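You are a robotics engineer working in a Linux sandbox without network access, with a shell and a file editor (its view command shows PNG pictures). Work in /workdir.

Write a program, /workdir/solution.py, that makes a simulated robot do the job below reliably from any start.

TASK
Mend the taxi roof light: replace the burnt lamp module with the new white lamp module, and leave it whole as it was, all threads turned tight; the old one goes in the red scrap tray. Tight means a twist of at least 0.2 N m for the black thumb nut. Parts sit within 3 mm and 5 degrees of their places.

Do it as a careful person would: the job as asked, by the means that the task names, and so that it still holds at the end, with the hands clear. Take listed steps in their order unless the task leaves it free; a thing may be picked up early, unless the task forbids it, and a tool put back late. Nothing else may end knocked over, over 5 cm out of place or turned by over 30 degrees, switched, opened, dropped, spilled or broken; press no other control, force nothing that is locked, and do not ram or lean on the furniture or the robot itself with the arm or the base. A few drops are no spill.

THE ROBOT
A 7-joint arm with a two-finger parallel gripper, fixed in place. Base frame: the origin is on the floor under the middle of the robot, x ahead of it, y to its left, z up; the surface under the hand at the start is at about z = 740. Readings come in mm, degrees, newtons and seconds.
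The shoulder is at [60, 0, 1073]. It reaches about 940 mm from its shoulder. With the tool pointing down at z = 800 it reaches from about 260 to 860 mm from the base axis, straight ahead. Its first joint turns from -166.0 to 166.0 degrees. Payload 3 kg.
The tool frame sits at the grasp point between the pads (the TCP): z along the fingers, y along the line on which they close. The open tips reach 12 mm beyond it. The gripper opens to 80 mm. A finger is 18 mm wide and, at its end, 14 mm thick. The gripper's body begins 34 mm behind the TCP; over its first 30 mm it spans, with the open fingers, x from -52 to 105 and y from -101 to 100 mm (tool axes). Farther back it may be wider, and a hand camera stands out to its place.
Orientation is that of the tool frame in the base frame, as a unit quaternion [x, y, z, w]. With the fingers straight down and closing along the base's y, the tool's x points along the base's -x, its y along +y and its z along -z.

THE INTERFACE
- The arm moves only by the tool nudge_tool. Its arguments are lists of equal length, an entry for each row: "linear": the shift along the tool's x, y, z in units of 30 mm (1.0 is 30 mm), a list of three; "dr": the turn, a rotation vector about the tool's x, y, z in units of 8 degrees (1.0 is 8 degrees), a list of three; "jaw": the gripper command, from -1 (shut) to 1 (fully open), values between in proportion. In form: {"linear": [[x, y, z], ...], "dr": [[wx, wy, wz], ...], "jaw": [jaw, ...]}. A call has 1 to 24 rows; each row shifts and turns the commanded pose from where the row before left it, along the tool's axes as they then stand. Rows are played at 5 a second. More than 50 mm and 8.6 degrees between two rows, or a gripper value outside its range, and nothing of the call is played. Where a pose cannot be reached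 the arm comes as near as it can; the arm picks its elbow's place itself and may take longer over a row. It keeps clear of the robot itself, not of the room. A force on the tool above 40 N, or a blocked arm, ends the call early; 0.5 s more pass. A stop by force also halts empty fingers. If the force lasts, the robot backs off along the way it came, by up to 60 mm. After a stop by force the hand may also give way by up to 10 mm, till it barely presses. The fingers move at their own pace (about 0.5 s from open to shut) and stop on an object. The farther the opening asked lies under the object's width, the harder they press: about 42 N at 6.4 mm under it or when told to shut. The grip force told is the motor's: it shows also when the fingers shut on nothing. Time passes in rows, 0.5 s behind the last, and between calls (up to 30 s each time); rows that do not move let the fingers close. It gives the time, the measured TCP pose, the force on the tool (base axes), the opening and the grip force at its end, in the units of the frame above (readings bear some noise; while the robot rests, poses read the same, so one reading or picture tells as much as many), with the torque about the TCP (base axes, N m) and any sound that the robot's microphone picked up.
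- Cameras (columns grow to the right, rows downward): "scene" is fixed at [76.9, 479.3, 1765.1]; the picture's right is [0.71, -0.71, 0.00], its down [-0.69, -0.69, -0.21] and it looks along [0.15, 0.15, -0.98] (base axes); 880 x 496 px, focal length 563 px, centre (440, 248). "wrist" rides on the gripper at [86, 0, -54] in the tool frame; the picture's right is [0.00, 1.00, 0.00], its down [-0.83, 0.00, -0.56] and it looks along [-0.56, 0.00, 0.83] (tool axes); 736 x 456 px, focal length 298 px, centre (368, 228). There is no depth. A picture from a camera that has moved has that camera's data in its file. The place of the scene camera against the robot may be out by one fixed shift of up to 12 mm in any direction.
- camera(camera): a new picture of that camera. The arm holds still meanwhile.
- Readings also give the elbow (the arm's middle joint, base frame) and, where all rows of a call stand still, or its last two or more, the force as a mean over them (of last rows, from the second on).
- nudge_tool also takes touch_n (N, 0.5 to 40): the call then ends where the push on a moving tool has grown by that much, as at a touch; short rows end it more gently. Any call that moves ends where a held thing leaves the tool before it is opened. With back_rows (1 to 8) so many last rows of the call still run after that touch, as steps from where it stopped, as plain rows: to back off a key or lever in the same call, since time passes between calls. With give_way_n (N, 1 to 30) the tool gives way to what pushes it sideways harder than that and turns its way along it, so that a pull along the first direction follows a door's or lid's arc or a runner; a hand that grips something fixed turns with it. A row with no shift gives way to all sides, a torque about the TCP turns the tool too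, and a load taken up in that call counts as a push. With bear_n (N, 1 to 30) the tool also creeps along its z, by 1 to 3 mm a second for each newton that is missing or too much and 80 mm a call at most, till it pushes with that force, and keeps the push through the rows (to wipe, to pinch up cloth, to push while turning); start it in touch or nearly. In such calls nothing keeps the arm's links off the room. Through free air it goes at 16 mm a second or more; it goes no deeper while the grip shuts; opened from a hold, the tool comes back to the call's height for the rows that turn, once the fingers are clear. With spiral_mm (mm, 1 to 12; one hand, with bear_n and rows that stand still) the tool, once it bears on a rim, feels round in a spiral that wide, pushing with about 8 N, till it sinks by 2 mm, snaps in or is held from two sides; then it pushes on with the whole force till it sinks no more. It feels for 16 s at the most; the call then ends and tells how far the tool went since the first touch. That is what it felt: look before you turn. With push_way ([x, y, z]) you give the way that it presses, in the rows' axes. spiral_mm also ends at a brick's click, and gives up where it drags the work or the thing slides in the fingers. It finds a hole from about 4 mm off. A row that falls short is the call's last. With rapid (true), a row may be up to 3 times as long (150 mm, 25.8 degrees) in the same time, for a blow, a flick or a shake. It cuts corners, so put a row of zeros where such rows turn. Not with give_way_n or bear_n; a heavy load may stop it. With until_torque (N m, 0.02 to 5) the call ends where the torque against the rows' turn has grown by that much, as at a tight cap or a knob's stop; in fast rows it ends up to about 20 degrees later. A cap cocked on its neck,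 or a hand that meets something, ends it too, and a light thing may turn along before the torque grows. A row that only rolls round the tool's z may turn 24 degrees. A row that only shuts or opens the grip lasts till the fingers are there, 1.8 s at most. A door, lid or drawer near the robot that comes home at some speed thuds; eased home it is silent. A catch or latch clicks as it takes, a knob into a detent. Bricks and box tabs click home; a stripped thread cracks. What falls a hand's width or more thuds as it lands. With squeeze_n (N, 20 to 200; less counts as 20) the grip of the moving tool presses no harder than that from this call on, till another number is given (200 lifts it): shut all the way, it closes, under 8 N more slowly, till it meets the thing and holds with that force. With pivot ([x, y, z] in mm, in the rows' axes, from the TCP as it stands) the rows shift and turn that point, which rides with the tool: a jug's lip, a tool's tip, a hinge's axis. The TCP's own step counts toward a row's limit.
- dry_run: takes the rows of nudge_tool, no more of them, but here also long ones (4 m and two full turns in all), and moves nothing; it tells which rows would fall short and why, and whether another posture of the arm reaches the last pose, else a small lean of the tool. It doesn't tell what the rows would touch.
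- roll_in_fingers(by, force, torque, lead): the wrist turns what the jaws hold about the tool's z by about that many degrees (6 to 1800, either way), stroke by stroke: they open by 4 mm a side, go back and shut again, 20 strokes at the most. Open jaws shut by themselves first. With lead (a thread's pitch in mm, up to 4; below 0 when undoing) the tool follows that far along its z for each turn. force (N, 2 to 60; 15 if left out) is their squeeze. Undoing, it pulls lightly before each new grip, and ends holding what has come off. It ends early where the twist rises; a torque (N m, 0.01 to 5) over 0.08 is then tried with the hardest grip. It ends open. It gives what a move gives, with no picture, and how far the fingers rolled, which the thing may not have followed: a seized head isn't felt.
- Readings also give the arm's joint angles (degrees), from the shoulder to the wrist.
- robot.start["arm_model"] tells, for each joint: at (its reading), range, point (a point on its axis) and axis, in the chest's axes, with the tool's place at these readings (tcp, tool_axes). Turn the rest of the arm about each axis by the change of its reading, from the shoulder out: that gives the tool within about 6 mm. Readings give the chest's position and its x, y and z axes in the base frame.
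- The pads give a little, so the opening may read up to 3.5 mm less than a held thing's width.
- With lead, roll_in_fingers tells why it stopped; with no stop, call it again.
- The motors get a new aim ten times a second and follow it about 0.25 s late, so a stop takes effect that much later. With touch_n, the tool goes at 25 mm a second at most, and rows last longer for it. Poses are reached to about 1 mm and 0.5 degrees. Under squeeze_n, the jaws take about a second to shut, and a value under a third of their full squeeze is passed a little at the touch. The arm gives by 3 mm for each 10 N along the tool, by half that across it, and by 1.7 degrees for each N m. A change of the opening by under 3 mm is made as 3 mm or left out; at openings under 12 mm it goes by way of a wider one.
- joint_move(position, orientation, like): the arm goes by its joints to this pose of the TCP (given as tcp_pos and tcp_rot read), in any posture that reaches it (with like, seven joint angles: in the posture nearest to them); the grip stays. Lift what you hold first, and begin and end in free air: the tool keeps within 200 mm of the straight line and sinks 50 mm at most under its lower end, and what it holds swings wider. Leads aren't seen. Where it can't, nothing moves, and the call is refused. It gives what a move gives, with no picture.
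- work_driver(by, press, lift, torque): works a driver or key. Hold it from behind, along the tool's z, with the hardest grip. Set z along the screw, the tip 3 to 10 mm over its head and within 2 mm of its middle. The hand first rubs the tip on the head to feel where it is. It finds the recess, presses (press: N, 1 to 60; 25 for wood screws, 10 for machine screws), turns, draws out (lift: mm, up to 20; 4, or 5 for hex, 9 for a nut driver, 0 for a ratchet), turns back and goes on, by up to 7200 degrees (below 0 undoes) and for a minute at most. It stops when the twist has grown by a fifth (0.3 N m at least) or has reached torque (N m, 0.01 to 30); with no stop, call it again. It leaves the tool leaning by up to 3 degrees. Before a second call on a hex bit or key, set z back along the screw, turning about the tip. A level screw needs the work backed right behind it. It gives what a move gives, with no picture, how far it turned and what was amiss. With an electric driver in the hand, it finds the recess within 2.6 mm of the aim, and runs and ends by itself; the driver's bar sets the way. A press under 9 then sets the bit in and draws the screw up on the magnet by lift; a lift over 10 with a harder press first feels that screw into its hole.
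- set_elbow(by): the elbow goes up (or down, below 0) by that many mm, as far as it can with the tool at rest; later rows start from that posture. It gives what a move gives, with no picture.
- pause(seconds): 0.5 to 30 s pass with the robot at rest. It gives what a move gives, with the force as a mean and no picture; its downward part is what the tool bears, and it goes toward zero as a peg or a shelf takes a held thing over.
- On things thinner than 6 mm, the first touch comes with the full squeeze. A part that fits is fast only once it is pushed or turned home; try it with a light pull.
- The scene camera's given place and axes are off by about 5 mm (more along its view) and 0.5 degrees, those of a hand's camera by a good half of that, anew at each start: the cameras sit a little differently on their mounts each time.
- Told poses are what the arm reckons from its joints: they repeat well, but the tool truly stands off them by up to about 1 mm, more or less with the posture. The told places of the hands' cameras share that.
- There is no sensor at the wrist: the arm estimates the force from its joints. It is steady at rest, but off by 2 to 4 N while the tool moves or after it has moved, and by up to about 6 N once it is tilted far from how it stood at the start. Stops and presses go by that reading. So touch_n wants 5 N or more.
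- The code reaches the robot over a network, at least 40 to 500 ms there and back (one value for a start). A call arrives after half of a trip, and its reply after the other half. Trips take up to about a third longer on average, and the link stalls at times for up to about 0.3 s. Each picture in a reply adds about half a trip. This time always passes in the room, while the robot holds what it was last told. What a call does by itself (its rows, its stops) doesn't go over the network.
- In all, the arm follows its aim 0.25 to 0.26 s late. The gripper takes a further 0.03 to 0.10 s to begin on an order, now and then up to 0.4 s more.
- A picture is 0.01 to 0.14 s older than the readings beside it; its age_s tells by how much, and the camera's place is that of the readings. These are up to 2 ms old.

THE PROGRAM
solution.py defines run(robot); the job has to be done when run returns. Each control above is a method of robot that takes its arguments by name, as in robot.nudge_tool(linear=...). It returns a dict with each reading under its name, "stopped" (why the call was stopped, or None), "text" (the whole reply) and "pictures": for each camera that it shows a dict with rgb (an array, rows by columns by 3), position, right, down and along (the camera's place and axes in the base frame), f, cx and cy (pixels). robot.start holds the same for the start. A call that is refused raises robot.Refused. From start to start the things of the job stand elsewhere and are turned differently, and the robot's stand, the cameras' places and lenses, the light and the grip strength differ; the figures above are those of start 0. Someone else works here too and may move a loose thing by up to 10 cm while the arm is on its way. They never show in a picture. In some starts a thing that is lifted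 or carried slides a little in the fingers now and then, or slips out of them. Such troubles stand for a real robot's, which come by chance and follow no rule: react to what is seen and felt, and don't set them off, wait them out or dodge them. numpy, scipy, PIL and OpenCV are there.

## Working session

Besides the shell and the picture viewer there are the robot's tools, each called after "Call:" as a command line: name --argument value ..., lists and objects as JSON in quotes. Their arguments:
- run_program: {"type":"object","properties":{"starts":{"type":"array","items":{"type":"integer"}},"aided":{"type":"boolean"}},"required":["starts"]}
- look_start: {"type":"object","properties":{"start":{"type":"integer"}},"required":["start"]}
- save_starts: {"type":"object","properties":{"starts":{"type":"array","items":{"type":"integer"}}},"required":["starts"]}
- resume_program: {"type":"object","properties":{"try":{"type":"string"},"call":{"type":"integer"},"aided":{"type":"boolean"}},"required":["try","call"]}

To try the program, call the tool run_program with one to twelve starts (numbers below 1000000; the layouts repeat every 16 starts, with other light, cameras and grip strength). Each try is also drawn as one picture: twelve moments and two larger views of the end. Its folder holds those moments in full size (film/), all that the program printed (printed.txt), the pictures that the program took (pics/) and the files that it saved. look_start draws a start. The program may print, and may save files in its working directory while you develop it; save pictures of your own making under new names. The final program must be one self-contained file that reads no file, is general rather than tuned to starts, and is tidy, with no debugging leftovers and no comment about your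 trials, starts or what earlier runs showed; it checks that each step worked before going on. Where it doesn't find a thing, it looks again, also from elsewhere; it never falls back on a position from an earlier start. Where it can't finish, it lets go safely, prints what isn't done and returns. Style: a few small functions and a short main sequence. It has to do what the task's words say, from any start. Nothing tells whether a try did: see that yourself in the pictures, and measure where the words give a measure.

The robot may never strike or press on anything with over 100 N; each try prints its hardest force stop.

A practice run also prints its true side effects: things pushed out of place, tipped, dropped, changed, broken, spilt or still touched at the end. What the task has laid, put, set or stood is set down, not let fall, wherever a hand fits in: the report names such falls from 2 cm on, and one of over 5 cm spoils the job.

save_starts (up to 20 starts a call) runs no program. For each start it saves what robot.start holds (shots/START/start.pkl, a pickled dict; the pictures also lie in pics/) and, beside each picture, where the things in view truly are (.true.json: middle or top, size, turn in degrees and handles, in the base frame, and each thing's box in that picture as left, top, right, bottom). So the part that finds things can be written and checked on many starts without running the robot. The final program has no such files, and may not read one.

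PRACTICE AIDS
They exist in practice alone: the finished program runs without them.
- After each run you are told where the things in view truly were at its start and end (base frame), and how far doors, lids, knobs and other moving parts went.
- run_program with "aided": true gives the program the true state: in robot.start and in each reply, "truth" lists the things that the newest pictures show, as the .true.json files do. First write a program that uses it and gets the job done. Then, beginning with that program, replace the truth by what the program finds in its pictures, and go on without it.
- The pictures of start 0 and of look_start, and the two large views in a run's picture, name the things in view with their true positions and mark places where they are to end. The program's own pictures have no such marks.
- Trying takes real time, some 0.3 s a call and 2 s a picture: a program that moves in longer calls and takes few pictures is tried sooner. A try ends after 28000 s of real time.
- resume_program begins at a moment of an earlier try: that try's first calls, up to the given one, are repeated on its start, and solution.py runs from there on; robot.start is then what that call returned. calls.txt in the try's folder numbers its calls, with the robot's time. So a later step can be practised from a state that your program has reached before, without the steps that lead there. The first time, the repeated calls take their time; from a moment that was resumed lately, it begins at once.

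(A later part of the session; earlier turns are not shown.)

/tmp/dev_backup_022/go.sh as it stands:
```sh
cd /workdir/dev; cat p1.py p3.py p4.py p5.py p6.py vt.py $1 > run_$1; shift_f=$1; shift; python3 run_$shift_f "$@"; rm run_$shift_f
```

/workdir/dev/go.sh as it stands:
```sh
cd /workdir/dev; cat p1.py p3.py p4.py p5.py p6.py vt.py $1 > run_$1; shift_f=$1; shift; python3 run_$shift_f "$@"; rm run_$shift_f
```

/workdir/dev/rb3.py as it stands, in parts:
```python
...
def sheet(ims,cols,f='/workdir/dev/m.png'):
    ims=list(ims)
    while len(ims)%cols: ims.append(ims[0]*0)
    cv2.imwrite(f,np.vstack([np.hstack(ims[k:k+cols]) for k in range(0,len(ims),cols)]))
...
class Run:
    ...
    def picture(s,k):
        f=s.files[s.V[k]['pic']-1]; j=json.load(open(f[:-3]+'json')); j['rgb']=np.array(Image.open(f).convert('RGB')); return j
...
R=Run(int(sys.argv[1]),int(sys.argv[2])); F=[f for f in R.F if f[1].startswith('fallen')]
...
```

Call:
run_program --starts '[32,33,34,35,36,37,39,40,42,44,45,46]' --aided true

```text
start 32: the program ran to its end; ended at 1072 s after 328 calls; force stops 0; side effects: none; picture: runs/023_start32/film.png
truly, at the start (base frame, mm): roof light base middle [208.0, 703.0, 756.0], turned -93.0 degrees; yellow taxi hood middle [208.0, 703.0, 789.0], turned -93.0 degrees; white lamp module middle [1.0, 820.0, 747.0], turned -173.0 degrees; black thumb nut middle [214.0, 841.0, 767.0], turned -93.0 degrees; black thumb nut middle [201.0, 565.0, 767.0], turned -93.0 degrees; red scrap tray top [489.0, 562.0, 744.0], turned -37.0 degrees
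truly, at the end (base frame, mm): roof light base middle [203.0, 613.0, 756.0], turned -85.0 degrees; yellow taxi hood middle [272.0, 611.0, 782.0], turned -84.0 degrees; white lamp module middle [198.0, 677.0, 762.0], turned -85.0 degrees; white lamp module middle [1.0, 820.0, 747.0], turned -173.0 degrees; white lamp module middle [209.0, 550.0, 762.0], turned -85.0 degrees; black thumb nut middle [46.0, 750.0, 748.0], turned -120.0 degrees; black thumb nut middle [285.0, 420.0, 748.0], turned 24.0 degrees; burnt lamp module middle [203.0, 613.0, 762.0], turned -85.0 degrees; red scrap tray middle [489.0, 562.0, 757.0], turned -37.0 degrees; roof light leaflet middle [428.0, 975.0, 873.0], turned -45.0 degrees
remove_hood: the hood slipped out of the fingers
remove_hood: the fallen hood is nowhere to be seen
remove_hood: the fallen hood is nowhere to be seen
remove_hood: the fallen hood is nowhere to be seen
remove_hood: the fallen hood is nowhere to be seen
remove_hood: the fallen hood is nowhere to be seen
remove_hood: the fallen hood is nowhere to be seen
remove_hood: the fallen hood is nowhere to be seen
FAILED remove_hood

start 33: the program ran to its end; ended at 1135 s after 413 calls; force stops 0; side effects: none; picture: runs/023_start33/film.png
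truly, at the start (base frame, mm): roof light base middle [290.0, 710.0, 756.0], turned -19.0 degrees; yellow taxi hood middle [290.0, 710.0, 789.0], turned -19.0 degrees; white lamp module middle [69.0, 694.0, 747.0], turned 173.0 degrees; black thumb nut middle [159.0, 756.0, 767.0], turned -19.0 degrees; black thumb nut middle [420.0, 664.0, 767.0], turned -19.0 degrees; red scrap tray top [567.0, 582.0, 744.0], turned -72.0 degrees
truly, at the end (base frame, mm): roof light base middle [290.0, 710.0, 756.0], turned -19.0 degrees; yellow taxi hood middle [306.0, 639.0, 783.0], turned -21.0 degrees; white lamp module middle [229.0, 731.0, 762.0], turned -19.0 degrees; white lamp module middle [69.0, 694.0, 747.0], turned 173.0 degrees; white lamp module middle [350.0, 688.0, 762.0], turned -19.0 degrees; black thumb nut middle [14.0, 751.0, 748.0], turned -92.0 degrees; black thumb nut middle [464.0, 481.0, 748.0], turned -56.0 degrees; burnt lamp module middle [290.0, 710.0, 762.0], turned -19.0 degrees; red scrap tray middle [567.0, 582.0, 757.0], turned -72.0 degrees; roof light leaflet middle [524.0, 946.0, 873.0], turned -51.0 degrees
remove_hood: the hood slipped out of the fingers
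refit_hood: the hood is no longer where it was
refit_hood: the hood slipped out of the fingers
refit_hood: the fallen hood is nowhere to be seen
refit_hood: the fallen hood is nowhere to be seen
refit_hood: the hood could not be lifted
refit_hood: the fallen hood is nowhere to be seen
refit_hood: the fallen hood is nowhere to be seen
refit_hood: the fallen hood is nowhere to be seen
FAILED refit_hood

start 34: the program ran to its end; ended at 1717 s after 736 calls; force stops 1, the hardest at 40 N; side effects: none; picture: runs/023_start34/film.png
truly, at the start (base frame, mm): roof light base middle [168.0, 688.0, 756.0], turned 9.0 degrees; yellow taxi hood middle [168.0, 688.0, 789.0], turned 9.0 degrees; white lamp module middle [79.0, 823.0, 747.0], turned 55.0 degrees; black thumb nut middle [32.0, 666.0, 767.0], turned 9.0 degrees; black thumb nut middle [304.0, 710.0, 767.0], turned 9.0 degrees; red scrap tray top [455.0, 541.0, 744.0], turned 170.0 degrees; red scrap tray middle [455.0, 541.0, 757.0], turned 170.0 degrees; red arrow face middle [578.0, 288.0, 758.0], turned 45.0 degrees
truly, at the end (base frame, mm): 
remove_hood: the hood slipped out of the fingers
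refit_hood: the hood slipped out of the fingers
remove_hood: the hood slipped out of the fingers
refit_hood: the hood slid down in the fingers
scrap_burnt: the burnt module slipped out of the fingers
scrap_burnt: the fallen burnt module is nowhere to be seen
scrap_burnt: the fallen burnt module is nowhere to be seen
scrap_burnt: the fallen burnt module is nowhere to be seen
scrap_burnt: the fallen burnt module is nowhere to be seen
scrap_burnt: the fallen burnt module is nowhere to be seen
scrap_burnt: the fallen burnt module is nowhere to be seen
scrap_burnt: the fallen burnt module is nowhere to be seen
FAILED scrap_burnt

start 35: the program ran to its end; ended at 2830 s after 1269 calls; force stops 3, the hardest at 81 N; side effects: none; picture: runs/023_start35/film.png
truly, at the start (base frame, mm): roof light base middle [295.0, 689.0, 756.0], turned -93.0 degrees; yellow taxi hood middle [295.0, 689.0, 789.0], turned -93.0 degrees; white lamp module middle [124.0, 806.0, 747.0], turned 110.0 degrees; black thumb nut middle [302.0, 827.0, 767.0], turned -93.0 degrees; black thumb nut middle [289.0, 551.0, 767.0], turned -93.0 degrees; red scrap tray top [441.0, 524.0, 744.0], turned -44.0 degrees
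truly, at the end (base frame, mm): roof light base middle [296.0, 689.0, 756.0], turned -93.0 degrees; yellow taxi hood middle [296.0, 689.0, 789.0], turned -92.0 degrees; black thumb nut middle [302.0, 827.0, 767.0], turned 105.0 degrees; black thumb nut middle [290.0, 551.0, 767.0], turned 7.0 degrees; burnt lamp module middle [473.0, 554.0, 751.0], turned -51.0 degrees; red scrap tray top [471.0, 553.0, 744.0], turned -51.0 degrees; red scrap tray middle [471.0, 553.0, 757.0], turned -51.0 degrees
remove_hood: the hood slipped out of the fingers
refit_hood: the hood slipped out of the fingers
refit_hood: the hood slipped out of the fingers
remove_hood: the hood slipped out of the fingers
refit_hood: the hood slipped out of the fingers
refit_hood: the hood slipped out of the fingers
refit_hood: the jaws did not get hold of the hood
refit_hood: the hood could not be lifted
scrap_burnt: the burnt module slipped out of the fingers
done

start 36: the program ran to its end; ended at 2324 s after 1215 calls; force stops 0; side effects: none; picture: runs/023_start36/film.png
truly, at the start (base frame, mm): roof light base middle [269.0, 692.0, 756.0], turned -42.0 degrees; yellow taxi hood middle [269.0, 692.0, 789.0], turned -42.0 degrees; white lamp module middle [202.0, 605.0, 747.0], turned -54.0 degrees; black thumb nut middle [167.0, 784.0, 767.0], turned -42.0 degrees; black thumb nut middle [371.0, 599.0, 767.0], turned -42.0 degrees; red scrap tray top [528.0, 515.0, 744.0], turned -117.0 degrees
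truly, at the end (base frame, mm): roof light base middle [269.0, 692.0, 756.0], turned -42.0 degrees; yellow taxi hood middle [270.0, 691.0, 789.0], turned -42.0 degrees; black thumb nut middle [167.0, 784.0, 767.0], turned -131.0 degrees; black thumb nut middle [371.0, 599.0, 767.0], turned 155.0 degrees; burnt lamp module middle [535.0, 520.0, 751.0], turned -119.0 degrees; red scrap tray top [534.0, 521.0, 744.0], turned -120.0 degrees
remove_hood: the hood slipped out of the fingers
refit_hood: the hood slid down in the fingers
remove_hood: the hood slipped out of the fingers
refit_hood: the hood is no longer where it was
refit_hood: the hood slipped out of the fingers
fit_new: the new module slipped out of the fingers
refit_nut: the thumb nut slipped out of the fingers
done

start 37: the program ran to its end; ended at 1226 s after 421 calls; force stops 3, the hardest at 69 N; side effects: none; picture: runs/023_start37/film.png
truly, at the start (base frame, mm): roof light base middle [337.0, 616.0, 756.0], turned -30.0 degrees; yellow taxi hood middle [337.0, 616.0, 789.0], turned -30.0 degrees; white lamp module middle [66.0, 595.0, 747.0], turned -33.0 degrees; black thumb nut middle [217.0, 685.0, 767.0], turned -30.0 degrees; black thumb nut middle [457.0, 548.0, 767.0], turned -30.0 degrees; red scrap tray top [472.0, 330.0, 744.0], turned 63.0 degrees; red scrap tray middle [472.0, 330.0, 757.0], turned 63.0 degrees; red arrow face middle [684.0, 111.0, 758.0], turned 45.0 degrees
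truly, at the end (base frame, mm): roof light base middle [339.0, 617.0, 756.0], turned -29.0 degrees; yellow taxi hood middle [314.0, 569.0, 784.0], turned -29.0 degrees; white lamp module middle [283.0, 649.0, 762.0], turned -29.0 degrees; white lamp module middle [66.0, 595.0, 747.0], turned -33.0 degrees; white lamp module middle [395.0, 586.0, 762.0], turned -29.0 degrees; black thumb nut middle [118.0, 480.0, 748.0], turned 113.0 degrees; black thumb nut middle [493.0, 466.0, 748.0], turned 125.0 degrees; burnt lamp module middle [339.0, 617.0, 762.0], turned -29.0 degrees; red scrap tray top [472.0, 330.0, 744.0], turned 63.0 degrees; roof light leaflet middle [593.0, 674.0, 873.0], turned -48.0 degrees; red scrap tray middle [472.0, 330.0, 757.0], turned 63.0 degrees
remove_hood: the hood slipped out of the fingers
refit_hood: the arm was stopped on its way
refit_hood: the hood slipped out of the fingers
refit_hood: the fallen hood is nowhere to be seen
refit_hood: the jaws did not get hold of the hood
refit_hood: the fingers met something on their way down
refit_hood: the arm was stopped on its way
refit_hood: the fingers met something on their way down
refit_hood: the fingers met something on their way down
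FAILED refit_hood

start 39: the program ran to its end; ended at 1924 s after 1033 calls; force stops 1, the hardest at 47 N; side effects: none; picture: runs/023_start39/film.png
truly, at the start (base frame, mm): roof light base middle [254.0, 697.0, 756.0], turned -44.0 degrees; yellow taxi hood middle [254.0, 697.0, 789.0], turned -44.0 degrees; white lamp module middle [114.0, 653.0, 747.0], turned -173.0 degrees; black thumb nut middle [155.0, 793.0, 767.0], turned -44.0 degrees; black thumb nut middle [353.0, 602.0, 767.0], turned -44.0 degrees; red scrap tray top [488.0, 580.0, 744.0], turned -35.0 degrees
truly, at the end (base frame, mm): roof light base middle [254.0, 698.0, 756.0], turned -44.0 degrees; yellow taxi hood middle [255.0, 697.0, 789.0], turned -44.0 degrees; black thumb nut middle [155.0, 794.0, 767.0], turned -136.0 degrees; black thumb nut middle [353.0, 602.0, 767.0], turned 117.0 degrees; burnt lamp module middle [486.0, 580.0, 751.0], turned -126.0 degrees; red scrap tray top [488.0, 580.0, 744.0], turned -35.0 degrees
remove_hood: the hood slipped out of the fingers
refit_hood: the hood slid down in the fingers
remove_hood: the hood slipped out of the fingers
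refit_hood: the arm was stopped on its way
refit_hood: the hood slid down in the fingers
fit_new: the new module slipped out of the fingers
done

start 40: the program ran to its end; ended at 2398 s after 1162 calls; force stops 0; side effects: none; picture: runs/023_start40/film.png
truly, at the start (base frame, mm): roof light base middle [342.0, 631.0, 756.0], turned -83.0 degrees; yellow taxi hood middle [342.0, 631.0, 789.0], turned -83.0 degrees; white lamp module middle [100.0, 646.0, 747.0], turned -127.0 degrees; black thumb nut middle [327.0, 768.0, 767.0], turned -83.0 degrees; black thumb nut middle [358.0, 494.0, 767.0], turned -83.0 degrees; red scrap tray top [566.0, 496.0, 744.0], turned -36.0 degrees
truly, at the end (base frame, mm): roof light base middle [342.0, 632.0, 756.0], turned -83.0 degrees; yellow taxi hood middle [342.0, 632.0, 789.0], turned -83.0 degrees; black thumb nut middle [325.0, 769.0, 767.0], turned -101.0 degrees; black thumb nut middle [358.0, 495.0, 767.0], turned -29.0 degrees; burnt lamp module middle [568.0, 497.0, 751.0], turned -126.0 degrees; red scrap tray top [566.0, 496.0, 744.0], turned -36.0 degrees
remove_hood: the hood slipped out of the fingers
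remove_hood: the arm was stopped on its way
refit_hood: the hood slipped out of the fingers
remove_hood: the hood slipped out of the fingers
refit_hood: the hood slid down in the fingers
done

start 42: the program ran to its end; ended at 1778 s after 844 calls; force stops 1, the hardest at 40 N; side effects: none; picture: runs/023_start42/film.png
truly, at the start (base frame, mm): roof light base middle [235.0, 703.0, 756.0], turned -50.0 degrees; yellow taxi hood middle [235.0, 703.0, 789.0], turned -50.0 degrees; white lamp module middle [64.0, 659.0, 747.0], turned -114.0 degrees; black thumb nut middle [147.0, 809.0, 767.0], turned -50.0 degrees; black thumb nut middle [324.0, 597.0, 767.0], turned -50.0 degrees; red scrap tray top [521.0, 602.0, 744.0], turned -76.0 degrees; red arrow face middle [613.0, 323.0, 758.0], turned 45.0 degrees
truly, at the end (base frame, mm): roof light base middle [221.0, 670.0, 756.0], turned -42.0 degrees; yellow taxi hood middle [226.0, 479.0, 775.0], turned -42.0 degrees; white lamp module middle [173.0, 713.0, 762.0], turned -42.0 degrees; white lamp module middle [142.0, 664.0, 747.0], turned -79.0 degrees; white lamp module middle [268.0, 627.0, 762.0], turned -42.0 degrees; black thumb nut middle [0.0, 752.0, 748.0], turned -144.0 degrees; black thumb nut middle [375.0, 525.0, 748.0], turned 110.0 degrees; burnt lamp module middle [521.0, 604.0, 751.0], turned -166.0 degrees; red scrap tray top [521.0, 602.0, 744.0], turned -76.0 degrees; red scrap tray middle [521.0, 602.0, 757.0], turned -76.0 degrees
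remove_hood: the hood slipped out of the fingers
refit_hood: the hood slipped out of the fingers
remove_hood: the hood slipped out of the fingers
refit_hood: the hood slid down in the fingers
fit_new: the new module slipped out of the fingers
fit_new: the fingers met something on their way down
fit_new: the fingers met something on their way down
fit_new: the fingers met something on their way down
fit_new: the fingers met something on their way down
fit_new: the fingers met something on their way down
fit_new: the fingers met something on their way down
fit_new: the fingers met something on their way down
FAILED fit_new

start 44: the program ran to its end; ended at 1753 s after 542 calls; force stops 0; side effects: none; picture: runs/023_start44/film.png
truly, at the start (base frame, mm): roof light base middle [223.0, 670.0, 756.0], turned -18.0 degrees; yellow taxi hood middle [223.0, 670.0, 789.0], turned -18.0 degrees; white lamp module middle [63.0, 840.0, 747.0], turned 148.0 degrees; black thumb nut middle [92.0, 712.0, 767.0], turned -18.0 degrees; black thumb nut middle [354.0, 627.0, 767.0], turned -18.0 degrees; red scrap tray top [410.0, 442.0, 744.0], turned -53.0 degrees
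truly, at the end (base frame, mm): roof light base middle [223.0, 670.0, 756.0], turned -18.0 degrees; yellow taxi hood middle [569.0, 611.0, 764.0], turned -177.0 degrees; white lamp module middle [162.0, 689.0, 762.0], turned -18.0 degrees; white lamp module middle [63.0, 840.0, 747.0], turned 148.0 degrees; white lamp module middle [284.0, 650.0, 762.0], turned -18.0 degrees; black thumb nut middle [-2.0, 736.0, 748.0], turned 126.0 degrees; black thumb nut middle [435.0, 603.0, 748.0], turned 54.0 degrees; burnt lamp module middle [223.0, 670.0, 762.0], turned -18.0 degrees; red scrap tray top [410.0, 442.0, 744.0], turned -53.0 degrees; red scrap tray middle [410.0, 442.0, 757.0], turned -53.0 degrees; red arrow face middle [613.0, 323.0, 758.0], turned 45.0 degrees; roof light leaflet middle [456.0, 870.0, 873.0], turned -41.0 degrees
remove_hood: the hood slipped out of the fingers
refit_hood: the hood slipped out of the fingers
remove_hood: the hood slipped out of the fingers
remove_hood: it is out of the arm's reach
remove_hood: it is out of the arm's reach
remove_hood: it is out of the arm's reach
remove_hood: it is out of the arm's reach
remove_hood: it is out of the arm's reach
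remove_hood: it is out of the arm's reach
remove_hood: it is out of the arm's reach
FAILED remove_hood

start 45: the program ran to its end; ended at 2185 s after 1123 calls; force stops 0; side effects: none; picture: runs/023_start45/film.png
truly, at the start (base frame, mm): roof light base middle [294.0, 689.0, 756.0], turned -4.0 degrees; yellow taxi hood middle [294.0, 689.0, 789.0], turned -4.0 degrees; white lamp module middle [181.0, 840.0, 747.0], turned -81.0 degrees; black thumb nut middle [157.0, 699.0, 767.0], turned -4.0 degrees; black thumb nut middle [432.0, 679.0, 767.0], turned -4.0 degrees; red scrap tray top [534.0, 576.0, 744.0], turned 162.0 degrees; red arrow face middle [684.0, 323.0, 758.0], turned 45.0 degrees
truly, at the end (base frame, mm): roof light base middle [293.0, 674.0, 756.0], turned -4.0 degrees; yellow taxi hood middle [294.0, 674.0, 789.0], turned -4.0 degrees; black thumb nut middle [156.0, 684.0, 767.0], turned -84.0 degrees; black thumb nut middle [524.0, 479.0, 753.0], turned 102.0 degrees; burnt lamp module middle [538.0, 597.0, 751.0], turned -109.0 degrees; red scrap tray top [536.0, 602.0, 744.0], turned 161.0 degrees; red scrap tray middle [536.0, 602.0, 757.0], turned 161.0 degrees; roof light leaflet middle [639.0, 867.0, 873.0], turned -45.0 degrees
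remove_hood: the hood slipped out of the fingers
refit_hood: the hood slid down in the fingers
remove_hood: the hood slipped out of the fingers
refit_hood: the hood slipped out of the fingers
fit_new: the new module slipped out of the fingers
refit_nut: the thumb nut slipped out of the fingers
refit_nut: the thumb nut is no longer where it was
refit_nut: the fingers met something on their way down
refit_nut: the fingers met something on their way down
refit_nut: the thumb nut is no longer where it was
refit_nut: the fingers met something on their way down
refit_nut: the thumb nut is no longer where it was
refit_nut: the thumb nut is no longer where it was
FAILED refit_nut

start 46: the program ran to its end; ended at 1179 s after 397 calls; force stops 1, the hardest at 40 N; side effects: none; picture: runs/023_start46/film.png
truly, at the start (base frame, mm): roof light base middle [327.0, 724.0, 756.0], turned 2.0 degrees; yellow taxi hood middle [327.0, 724.0, 789.0], turned 2.0 degrees; white lamp module middle [214.0, 851.0, 747.0], turned 64.0 degrees; black thumb nut middle [189.0, 720.0, 767.0], turned 2.0 degrees; black thumb nut middle [465.0, 728.0, 767.0], turned 2.0 degrees; red scrap tray top [505.0, 545.0, 744.0], turned -38.0 degrees; red scrap tray middle [505.0, 545.0, 757.0], turned -38.0 degrees; red arrow face middle [719.0, 288.0, 758.0], turned 45.0 degrees
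truly, at the end (base frame, mm): roof light base middle [298.0, 679.0, 756.0], turned -6.0 degrees; yellow taxi hood middle [338.0, 652.0, 799.0], turned -8.0 degrees; white lamp module middle [214.0, 851.0, 747.0], turned 64.0 degrees; black thumb nut middle [88.0, 735.0, 748.0], turned -66.0 degrees; black thumb nut middle [614.0, 480.0, 748.0], turned 173.0 degrees; red scrap tray top [508.0, 543.0, 744.0], turned -40.0 degrees; red scrap tray middle [508.0, 543.0, 757.0], turned -40.0 degrees; roof light leaflet middle [660.0, 833.0, 873.0], turned -46.0 degrees
remove_hood: the hood slipped out of the fingers
refit_hood: the arm was stopped on its way
refit_hood: the hood slipped out of the fingers
refit_hood: it is out of the arm's reach
refit_hood: it is out of the arm's reach
refit_hood: it is out of the arm's reach
refit_hood: it is out of the arm's reach
refit_hood: it is out of the arm's reach
refit_hood: it is out of the arm's reach
FAILED refit_hood
```

```bash
cd /workdir; for s in 32 33 37; do echo "=== $s"; grep -n "remove_hood" runs/023_start$s/log.txt | head -1 | cut -d: -f1 | xargs -I{} tail -n +{} runs/023_start$s/log.txt | grep -v -E "^\s*[0-9]+ +[0-9.]+ +(fit|measure|review|confirm|let_go|recover|find_fallen|shut|lift|free_spot|check_hold|lower|release)" | cut -c1-250; done
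```

```text
=== 32
 183  485.1  remove_hood
 203  511.5    = shut  [202.0, 613.7, 805.1] F [0.1, -1.4, -0.9] w 46.0 41.2 cpu0
 204  513.5    = lift  [201.9, 613.6, 830.6] F [-0.4, 0.2, -2.8] w 46.0 41.5 cpu0
 204  513.5   park hood
 204  513.5     = free_spot [345.  615.  740.  -85.1   0.    0. ] [201.9, 613.6, 830.6] F [-0.4, 0.2, -2.8] w 46.0 41.5 cpu3
 205  517.5    DROP hood [266.81 614.01 836.49 -85.22  -0.16 179.75] rel [ 5.62 64.14 96.49 -0.28]
 206  520.9     after drop w 0.0 [0.5, -1.2, -1.4]
 206  520.9    !! park Trouble('the hood slipped out of the fingers') w 0.0
 223  574.0    !! find_fallen Trouble('the fallen hood is nowhere to be seen') w 80.0
 223  574.0    FALLEN hood [273. 592. 782.] tilt 16 truth (array([-1., 19.,  0.]), 16)
 240  651.5    !! find_fallen Trouble('the fallen hood is nowhere to be seen') w 80.0
 240  651.5    FALLEN hood [271. 611. 781.] tilt 16 truth (array([ 1., -0.,  1.]), 16)
 257  727.5    !! find_fallen Trouble('the fallen hood is nowhere to be seen') w 80.0
 257  727.5    FALLEN hood [271. 611. 782.] tilt 16 truth (array([ 1., -0.,  0.]), 16)
 274  801.8    !! find_fallen Trouble('the fallen hood is nowhere to be seen') w 80.0
 274  801.8    FALLEN hood [273. 592. 782.] tilt 16 truth (array([-1., 19.,  0.]), 16)
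 291  881.2    !! find_fallen Trouble('the fallen hood is nowhere to be seen') w 80.0
 291  881.2    FALLEN hood [273. 592. 782.] tilt 16 truth (array([-1., 19.,  0.]), 16)
 308  961.6    !! find_fallen Trouble('the fallen hood is nowhere to be seen') w 80.0
 308  961.6    FALLEN hood [271. 611. 782.] tilt 16 truth (array([ 1., -0.,  0.]), 16)
 325 1043.9    !! find_fallen Trouble('the fallen hood is nowhere to be seen') w 80.0
 325 1043.9    FALLEN hood [280. 612. 775.] tilt 115 truth (array([-8., -1.,  7.]), 16)
 326 1043.9  STATE [('white ', [-63.0, 1.0, 22.0], 0), ('white ', [-223.0, -182.0, 7.0], 0), ('white ', [64.0, 1.0, 22.0], 0), ('burnt ', [1.0, 0.0, 22.0], 0)]
 328 1071.4  cpu 314.865627981
=== 33
 167  425.0  remove_hood
 187  447.5    = shut  [289.9, 709.5, 805.1] F [-2.8, 0.1, 0.9] w 45.7 40.0 cpu0
 188  449.1    = lift  [289.7, 709.7, 829.9] F [-2.0, -1.0, -2.1] w 45.7 39.8 cpu0
 188  449.1   park hood
 188  449.1     = free_spot [255.   570.   740.   -19.51   0.     0.  ] [289.7, 709.7, 829.9] F [-2.0, -1.0, -2.1] w 45.7 39.8 cpu2
 189  451.6    DROP hood [270.76 633.44 836.13 -19.23  -0.13 179.91] rel [  7.26 -77.9   96.13   0.29]
 190  454.8     after drop w 0.0 [-1.0, -1.1, -0.3]
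 190  454.8    !! park Trouble('the hood slipped out of the fingers') w 0.0
 207  502.7    FALLEN hood [269. 635. 775.] tilt 0 truth (array([ 0.,  0., -0.]), 0)
 207  502.7   stand_up hood
 218  536.2     = shut  [268.6, 634.6, 790.9] F [0.1, -1.1, 1.1] w 46.1 40.0 cpu0
 219  537.8     = lift  [269.6, 635.1, 815.7] F [-0.7, -1.1, -1.5] w 46.1 39.8 cpu0
 219  537.8    park hood [0.  0.  1.5 0.  0.  0. ]
 219  537.8      = free_spot [255.   570.   740.   -21.41   0.     0.  ] [269.6, 635.1, 815.7] F [-0.7, -1.1, -1.5] w 46.1 39.8 cpu0
 222  540.3      = check_hold True [255.3, 570.1, 812.7] F [-1.3, 0.1, -1.2] w 46.1 39.9 cpu0
 227  545.3      = lower -1.33 [255.2, 569.9, 791.2] F [-2.1, -0.6, -1.2] w 46.1 39.9 cpu0
 244  594.8    FALLEN hood [255. 570. 775.] tilt 0 truth (array([-0.,  0.,  0.]), 0)
 244  594.8  remove_hood
 245  594.8  STATE [('white ', [-65.0, 0.0, 22.0], 0), ('white ', [-203.0, -88.0, 7.0], 0), ('white ', [64.0, 0.0, 22.0], 0), ('burnt ', [-0.0, 1.0, 22.0], 0)]
 245  594.8  refit_hood
 250  621.5   pick hood
 258  632.2    !! pick Trouble('the hood is no longer where it was') w 66.0
 260  634.9  refit_hood
 266  643.1   pick hood
 270  648.8     search hood  
 274  653.1      = search [326.64 614.71 740.   -22.21   0.     0.  ] [212.7, 447.4, 1053.3] F [-1.9, -0.5, -1.3] w 80.1 0.1 cpu0
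 290  670.5     = shut  [325.3, 613.6, 791.3] F [-1.2, -1.5, -1.0] w 45.7 40.6 cpu0
 291  672.1     = lift  [326.3, 613.3, 816.4] F [-0.8, -0.9, -3.0] w 45.7 39.4 cpu0
 291  672.1   insert hood
 292  673.1    DROP hood [307.51 661.41 835.2  -20.97   0.06 179.99] rel [ 32.99 -39.33  95.2   -1.48]
 293  676.5     after drop w 0.0 [-0.7, -0.6, 0.0]
 293  676.5    !! insert Trouble('the hood slipped out of the fingers') w 0.0
 310  726.7    !! find_fallen Trouble('the fallen hood is nowhere to be seen') w 80.1
 310  726.7    FALLEN hood [306. 639. 782.] tilt 17 truth (array([-0.,  0.,  1.]), 17)
 328  795.0    !! find_fallen Trouble('the fallen hood is nowhere to be seen') w 80.1
 328  795.0    FALLEN hood [306. 639. 783.] tilt 17 truth (array([-0.,  0.,  0.]), 17)
 345  867.1    FALLEN hood [306. 639. 783.] tilt 17 truth (array([-0.,  0.,  0.]), 17)
 345  867.1   stand_up hood
 356  901.5     = shut  [304.4, 633.9, 796.9] F [-1.9, -0.9, -0.1] w 46.1 40.2 cpu0
 358  905.1       * nudge_tool {'stopped': "stopped in row 5: the force on the tool changed by as much as was asked; the commanded pose now lies on the row's line, as far along as the tool got"} [304.2, 633.9, 819.6] F [-1.5, -1.2, 0.2] w 40.8
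 359  906.1     !! lift Trouble('the hood could not be lifted') w 59.8
 376  958.0    !! find_fallen Trouble('the fallen hood is nowhere to be seen') w 79.7
 376  958.0    FALLEN hood [302. 631. 776.] tilt 116 truth (array([4., 8., 7.]), 17)
 393 1033.6    !! find_fallen Trouble('the fallen hood is nowhere to be seen') w 79.7
 393 1033.6    FALLEN hood [305. 639. 783.] tilt 17 truth (array([1., 0., 0.]), 17)
 410 1109.3    !! find_fallen Trouble('the fallen hood is nowhere to be seen') w 79.7
 410 1109.3    FALLEN hood [306. 639. 783.] tilt 17 truth (array([0., 0., 0.]), 17)
 411 1109.3  STATE [('white ', [-64.0, 0.0, 22.0], 0), ('white ', [-203.0, -88.0, 7.0], 0), ('white ', [64.0, -0.0, 22.0], 0), ('burnt ', [0.0, 1.0, 22.0], 0)]
 413 1134.6  cpu 349.945011627
=== 37
 185  475.1  remove_hood
 205  500.5    = shut  [331.1, 602.1, 804.8] F [-0.7, -1.1, -0.3] w 45.9 39.5 cpu0
 206  502.2    = lift  [331.2, 601.6, 829.6] F [-1.4, -1.7, -0.9] w 45.9 39.2 cpu0
 206  502.2   park hood
 206  502.2     = free_spot [270.   465.   740.   -29.69   0.     0.  ] [331.2, 601.6, 829.6] F [-1.4, -1.7, -0.9] w 45.9 39.2 cpu4
 207  507.0    DROP hood [303.35 539.33 835.38 -29.55   0.41 179.95] rel [  6.95 -68.62  95.38   0.15]
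 208  510.1     after drop w 0.0 [-1.1, -1.3, 0.3]
 208  510.1    !! park Trouble('the hood slipped out of the fingers') w 0.0
 225  563.4    FALLEN hood [304. 541. 775.] tilt 0 truth (array([-2.,  1., -0.]), 0)
 225  563.4   stand_up hood
 236  598.3     = shut  [303.7, 541.3, 791.4] F [-0.8, -2.4, 1.1] w 45.9 39.1 cpu0
 237  600.0     = lift  [304.7, 541.1, 816.3] F [-1.2, -1.9, -1.3] w 45.9 38.6 cpu0
 237  600.0    park hood [0.  0.  1.5 0.  0.  0. ]
 237  600.0      = free_spot [270.   465.   740.   -29.64   0.     0.  ] [304.7, 541.1, 816.3] F [-1.2, -1.9, -1.3] w 45.9 38.6 cpu0
 240  603.1      = check_hold True [270.4, 465.6, 812.8] F [-1.6, -0.5, 0.1] w 45.9 38.8 cpu0
 245  609.0      = lower -1.76 [270.8, 465.2, 791.4] F [-0.7, -1.5, -1.0] w 45.9 39.2 cpu0
 262  661.0    FALLEN hood [271. 465. 775.] tilt 0 truth (array([-1.,  1.,  0.]), 0)
 262  661.0  remove_hood
 263  661.0  STATE [('white ', [-65.0, 0.0, 22.0], 0), ('white ', [-227.0, -138.0, 7.0], 0)]
 263  661.0  refit_hood
 268  687.3   pick hood
 283  705.7     = shut  [270.3, 465.3, 790.8] F [-1.0, -2.2, 3.0] w 45.9 38.7 cpu0
 284  707.4     = lift  [269.9, 466.1, 815.0] F [-1.2, -0.2, -2.1] w 45.9 39.2 cpu0
 284  707.4   insert hood
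 285  708.5    DROP hood [320.31 577.5  834.89 -29.41  -0.03 179.89] rel [  2.63 -27.43  94.89   0.11]
 286  711.7      * nudge_tool {'stopped': 'stopped in row 13: the force on the tool passed its limit at 40 N (the readings are from after the stop); the commanded pose is now the measured one'} [329.6, 599.3, 840.1] F [-3.2, -0.5, 0.3] w 49.0
 286  711.7     after drop w 49.0 [-3.2, -0.5, 0.3]
 286  711.7    !! insert Trouble('the arm was stopped on its way') w 49.0
 287  713.4   !! let_go Trouble('the hood slipped out of the fingers') w 0.0
 304  765.4    !! find_fallen Trouble('the fallen hood is nowhere to be seen') w 79.8
 304  765.4    FALLEN hood [324. 585. 797.] tilt 61 truth (array([1., 5., 1.]), 51)
 321  840.5    FALLEN hood [326. 590. 799.] tilt 51 truth (array([-1.,  0., -1.]), 51)
 321  840.5   stand_up hood
 332  883.7     !! shut Trouble('the jaws did not get hold of the hood') w 23.2
 334  887.5     * nudge_tool {'stopped': 'stopped in row 2: the force on the tool passed its limit at 69 N (the readings are from after the stop); the commanded pose is now the measured one'} [318.3, 575.4, 850.9] F [-0.7, -1.5, 4.9] w 36.7
 349  940.6    FALLEN hood [314. 568. 784.] tilt 23 truth (array([-0.,  1.,  0.]), 23)
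 349  940.6   stand_up hood
 354  969.1      * nudge_tool {'stopped': "stopped in row 3: the force on the tool changed by as much as was asked; the commanded pose now lies on the row's line, as far along as the tool got"} [311.5, 563.3, 832.7] F [0.1, -1.4, 0.5] w 61.6
 354  969.1    !! stand_up Trouble('the fingers met something on their way down') w 61.6
 371 1024.3    FALLEN hood [314. 569. 784.] tilt 23 truth (array([-0.,  0.,  0.]), 23)
 371 1024.3   stand_up hood
 374 1052.4      * nudge_tool {'stopped': 'stopped in row 3: the force on the tool passed its limit at 40 N (the readings are from after the stop); the commanded pose is now the measured one'} [310.8, 563.2, 833.1] F [-2.2, -0.6, 1.3] w 61.6
 374 1052.4    !! stand_up Trouble('the arm was stopped on its way') w 61.6
 391 1108.1    FALLEN hood [314. 569. 784.] tilt 23 truth (array([-0.,  0., -0.]), 23)
 391 1108.1   stand_up hood
 396 1138.2      * nudge_tool {'stopped': "stopped in row 3: the force on the tool changed by as much as was asked; the commanded pose now lies on the row's line, as far along as the tool got"} [310.9, 563.4, 832.5] F [-2.3, -5.0, 7.9] w 61.9
 396 1138.2    !! stand_up Trouble('the fingers met something on their way down') w 61.9
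 413 1192.5    FALLEN hood [314. 569. 784.] tilt 24 truth (array([-0.,  0.,  0.]), 23)
 413 1192.5   stand_up hood
 418 1222.8      * nudge_tool {'stopped': "stopped in row 3: the force on the tool changed by as much as was asked; the commanded pose now lies on the row's line, as far along as the tool got"} [310.6, 563.4, 832.8] F [-0.5, -0.9, 1.9] w 61.9
 418 1222.8    !! stand_up Trouble('the fingers met something on their way down') w 61.9
 419 1222.8  STATE [('white ', [-65.0, 16.0, 22.0], 0), ('white ', [-227.0, -138.0, 7.0], 0), ('white ', [63.0, 17.0, 22.0], 0), ('burnt ', [-1.0, 16.0, 22.0], 0)]
 421 1225.9  cpu 367.765784646
```

```bash
cd /workdir/dev; cat > b4.py <<'E'
ims=[]
for a in sys.argv[2:]:
    st,i=map(int,a.split(':')); R=Run(int(sys.argv[1]),st); F=[f for f in R.F if f[1].startswith('fallen')]
    n,name,g,ks=F[i]
    for k in ks[3:]:
        im=cv2.resize(R.picture(k)['rgb'][:,:,::-1],(552,342)); cv2.putText(im,f'{st}:{i} {k}',(5,20),0,.6,(0,0,255),2); ims.append(im)
sheet(ims,3)
E
sh go.sh b4.py 23 32:0 33:3 37:2 46:2
```

```text
(no output)
```

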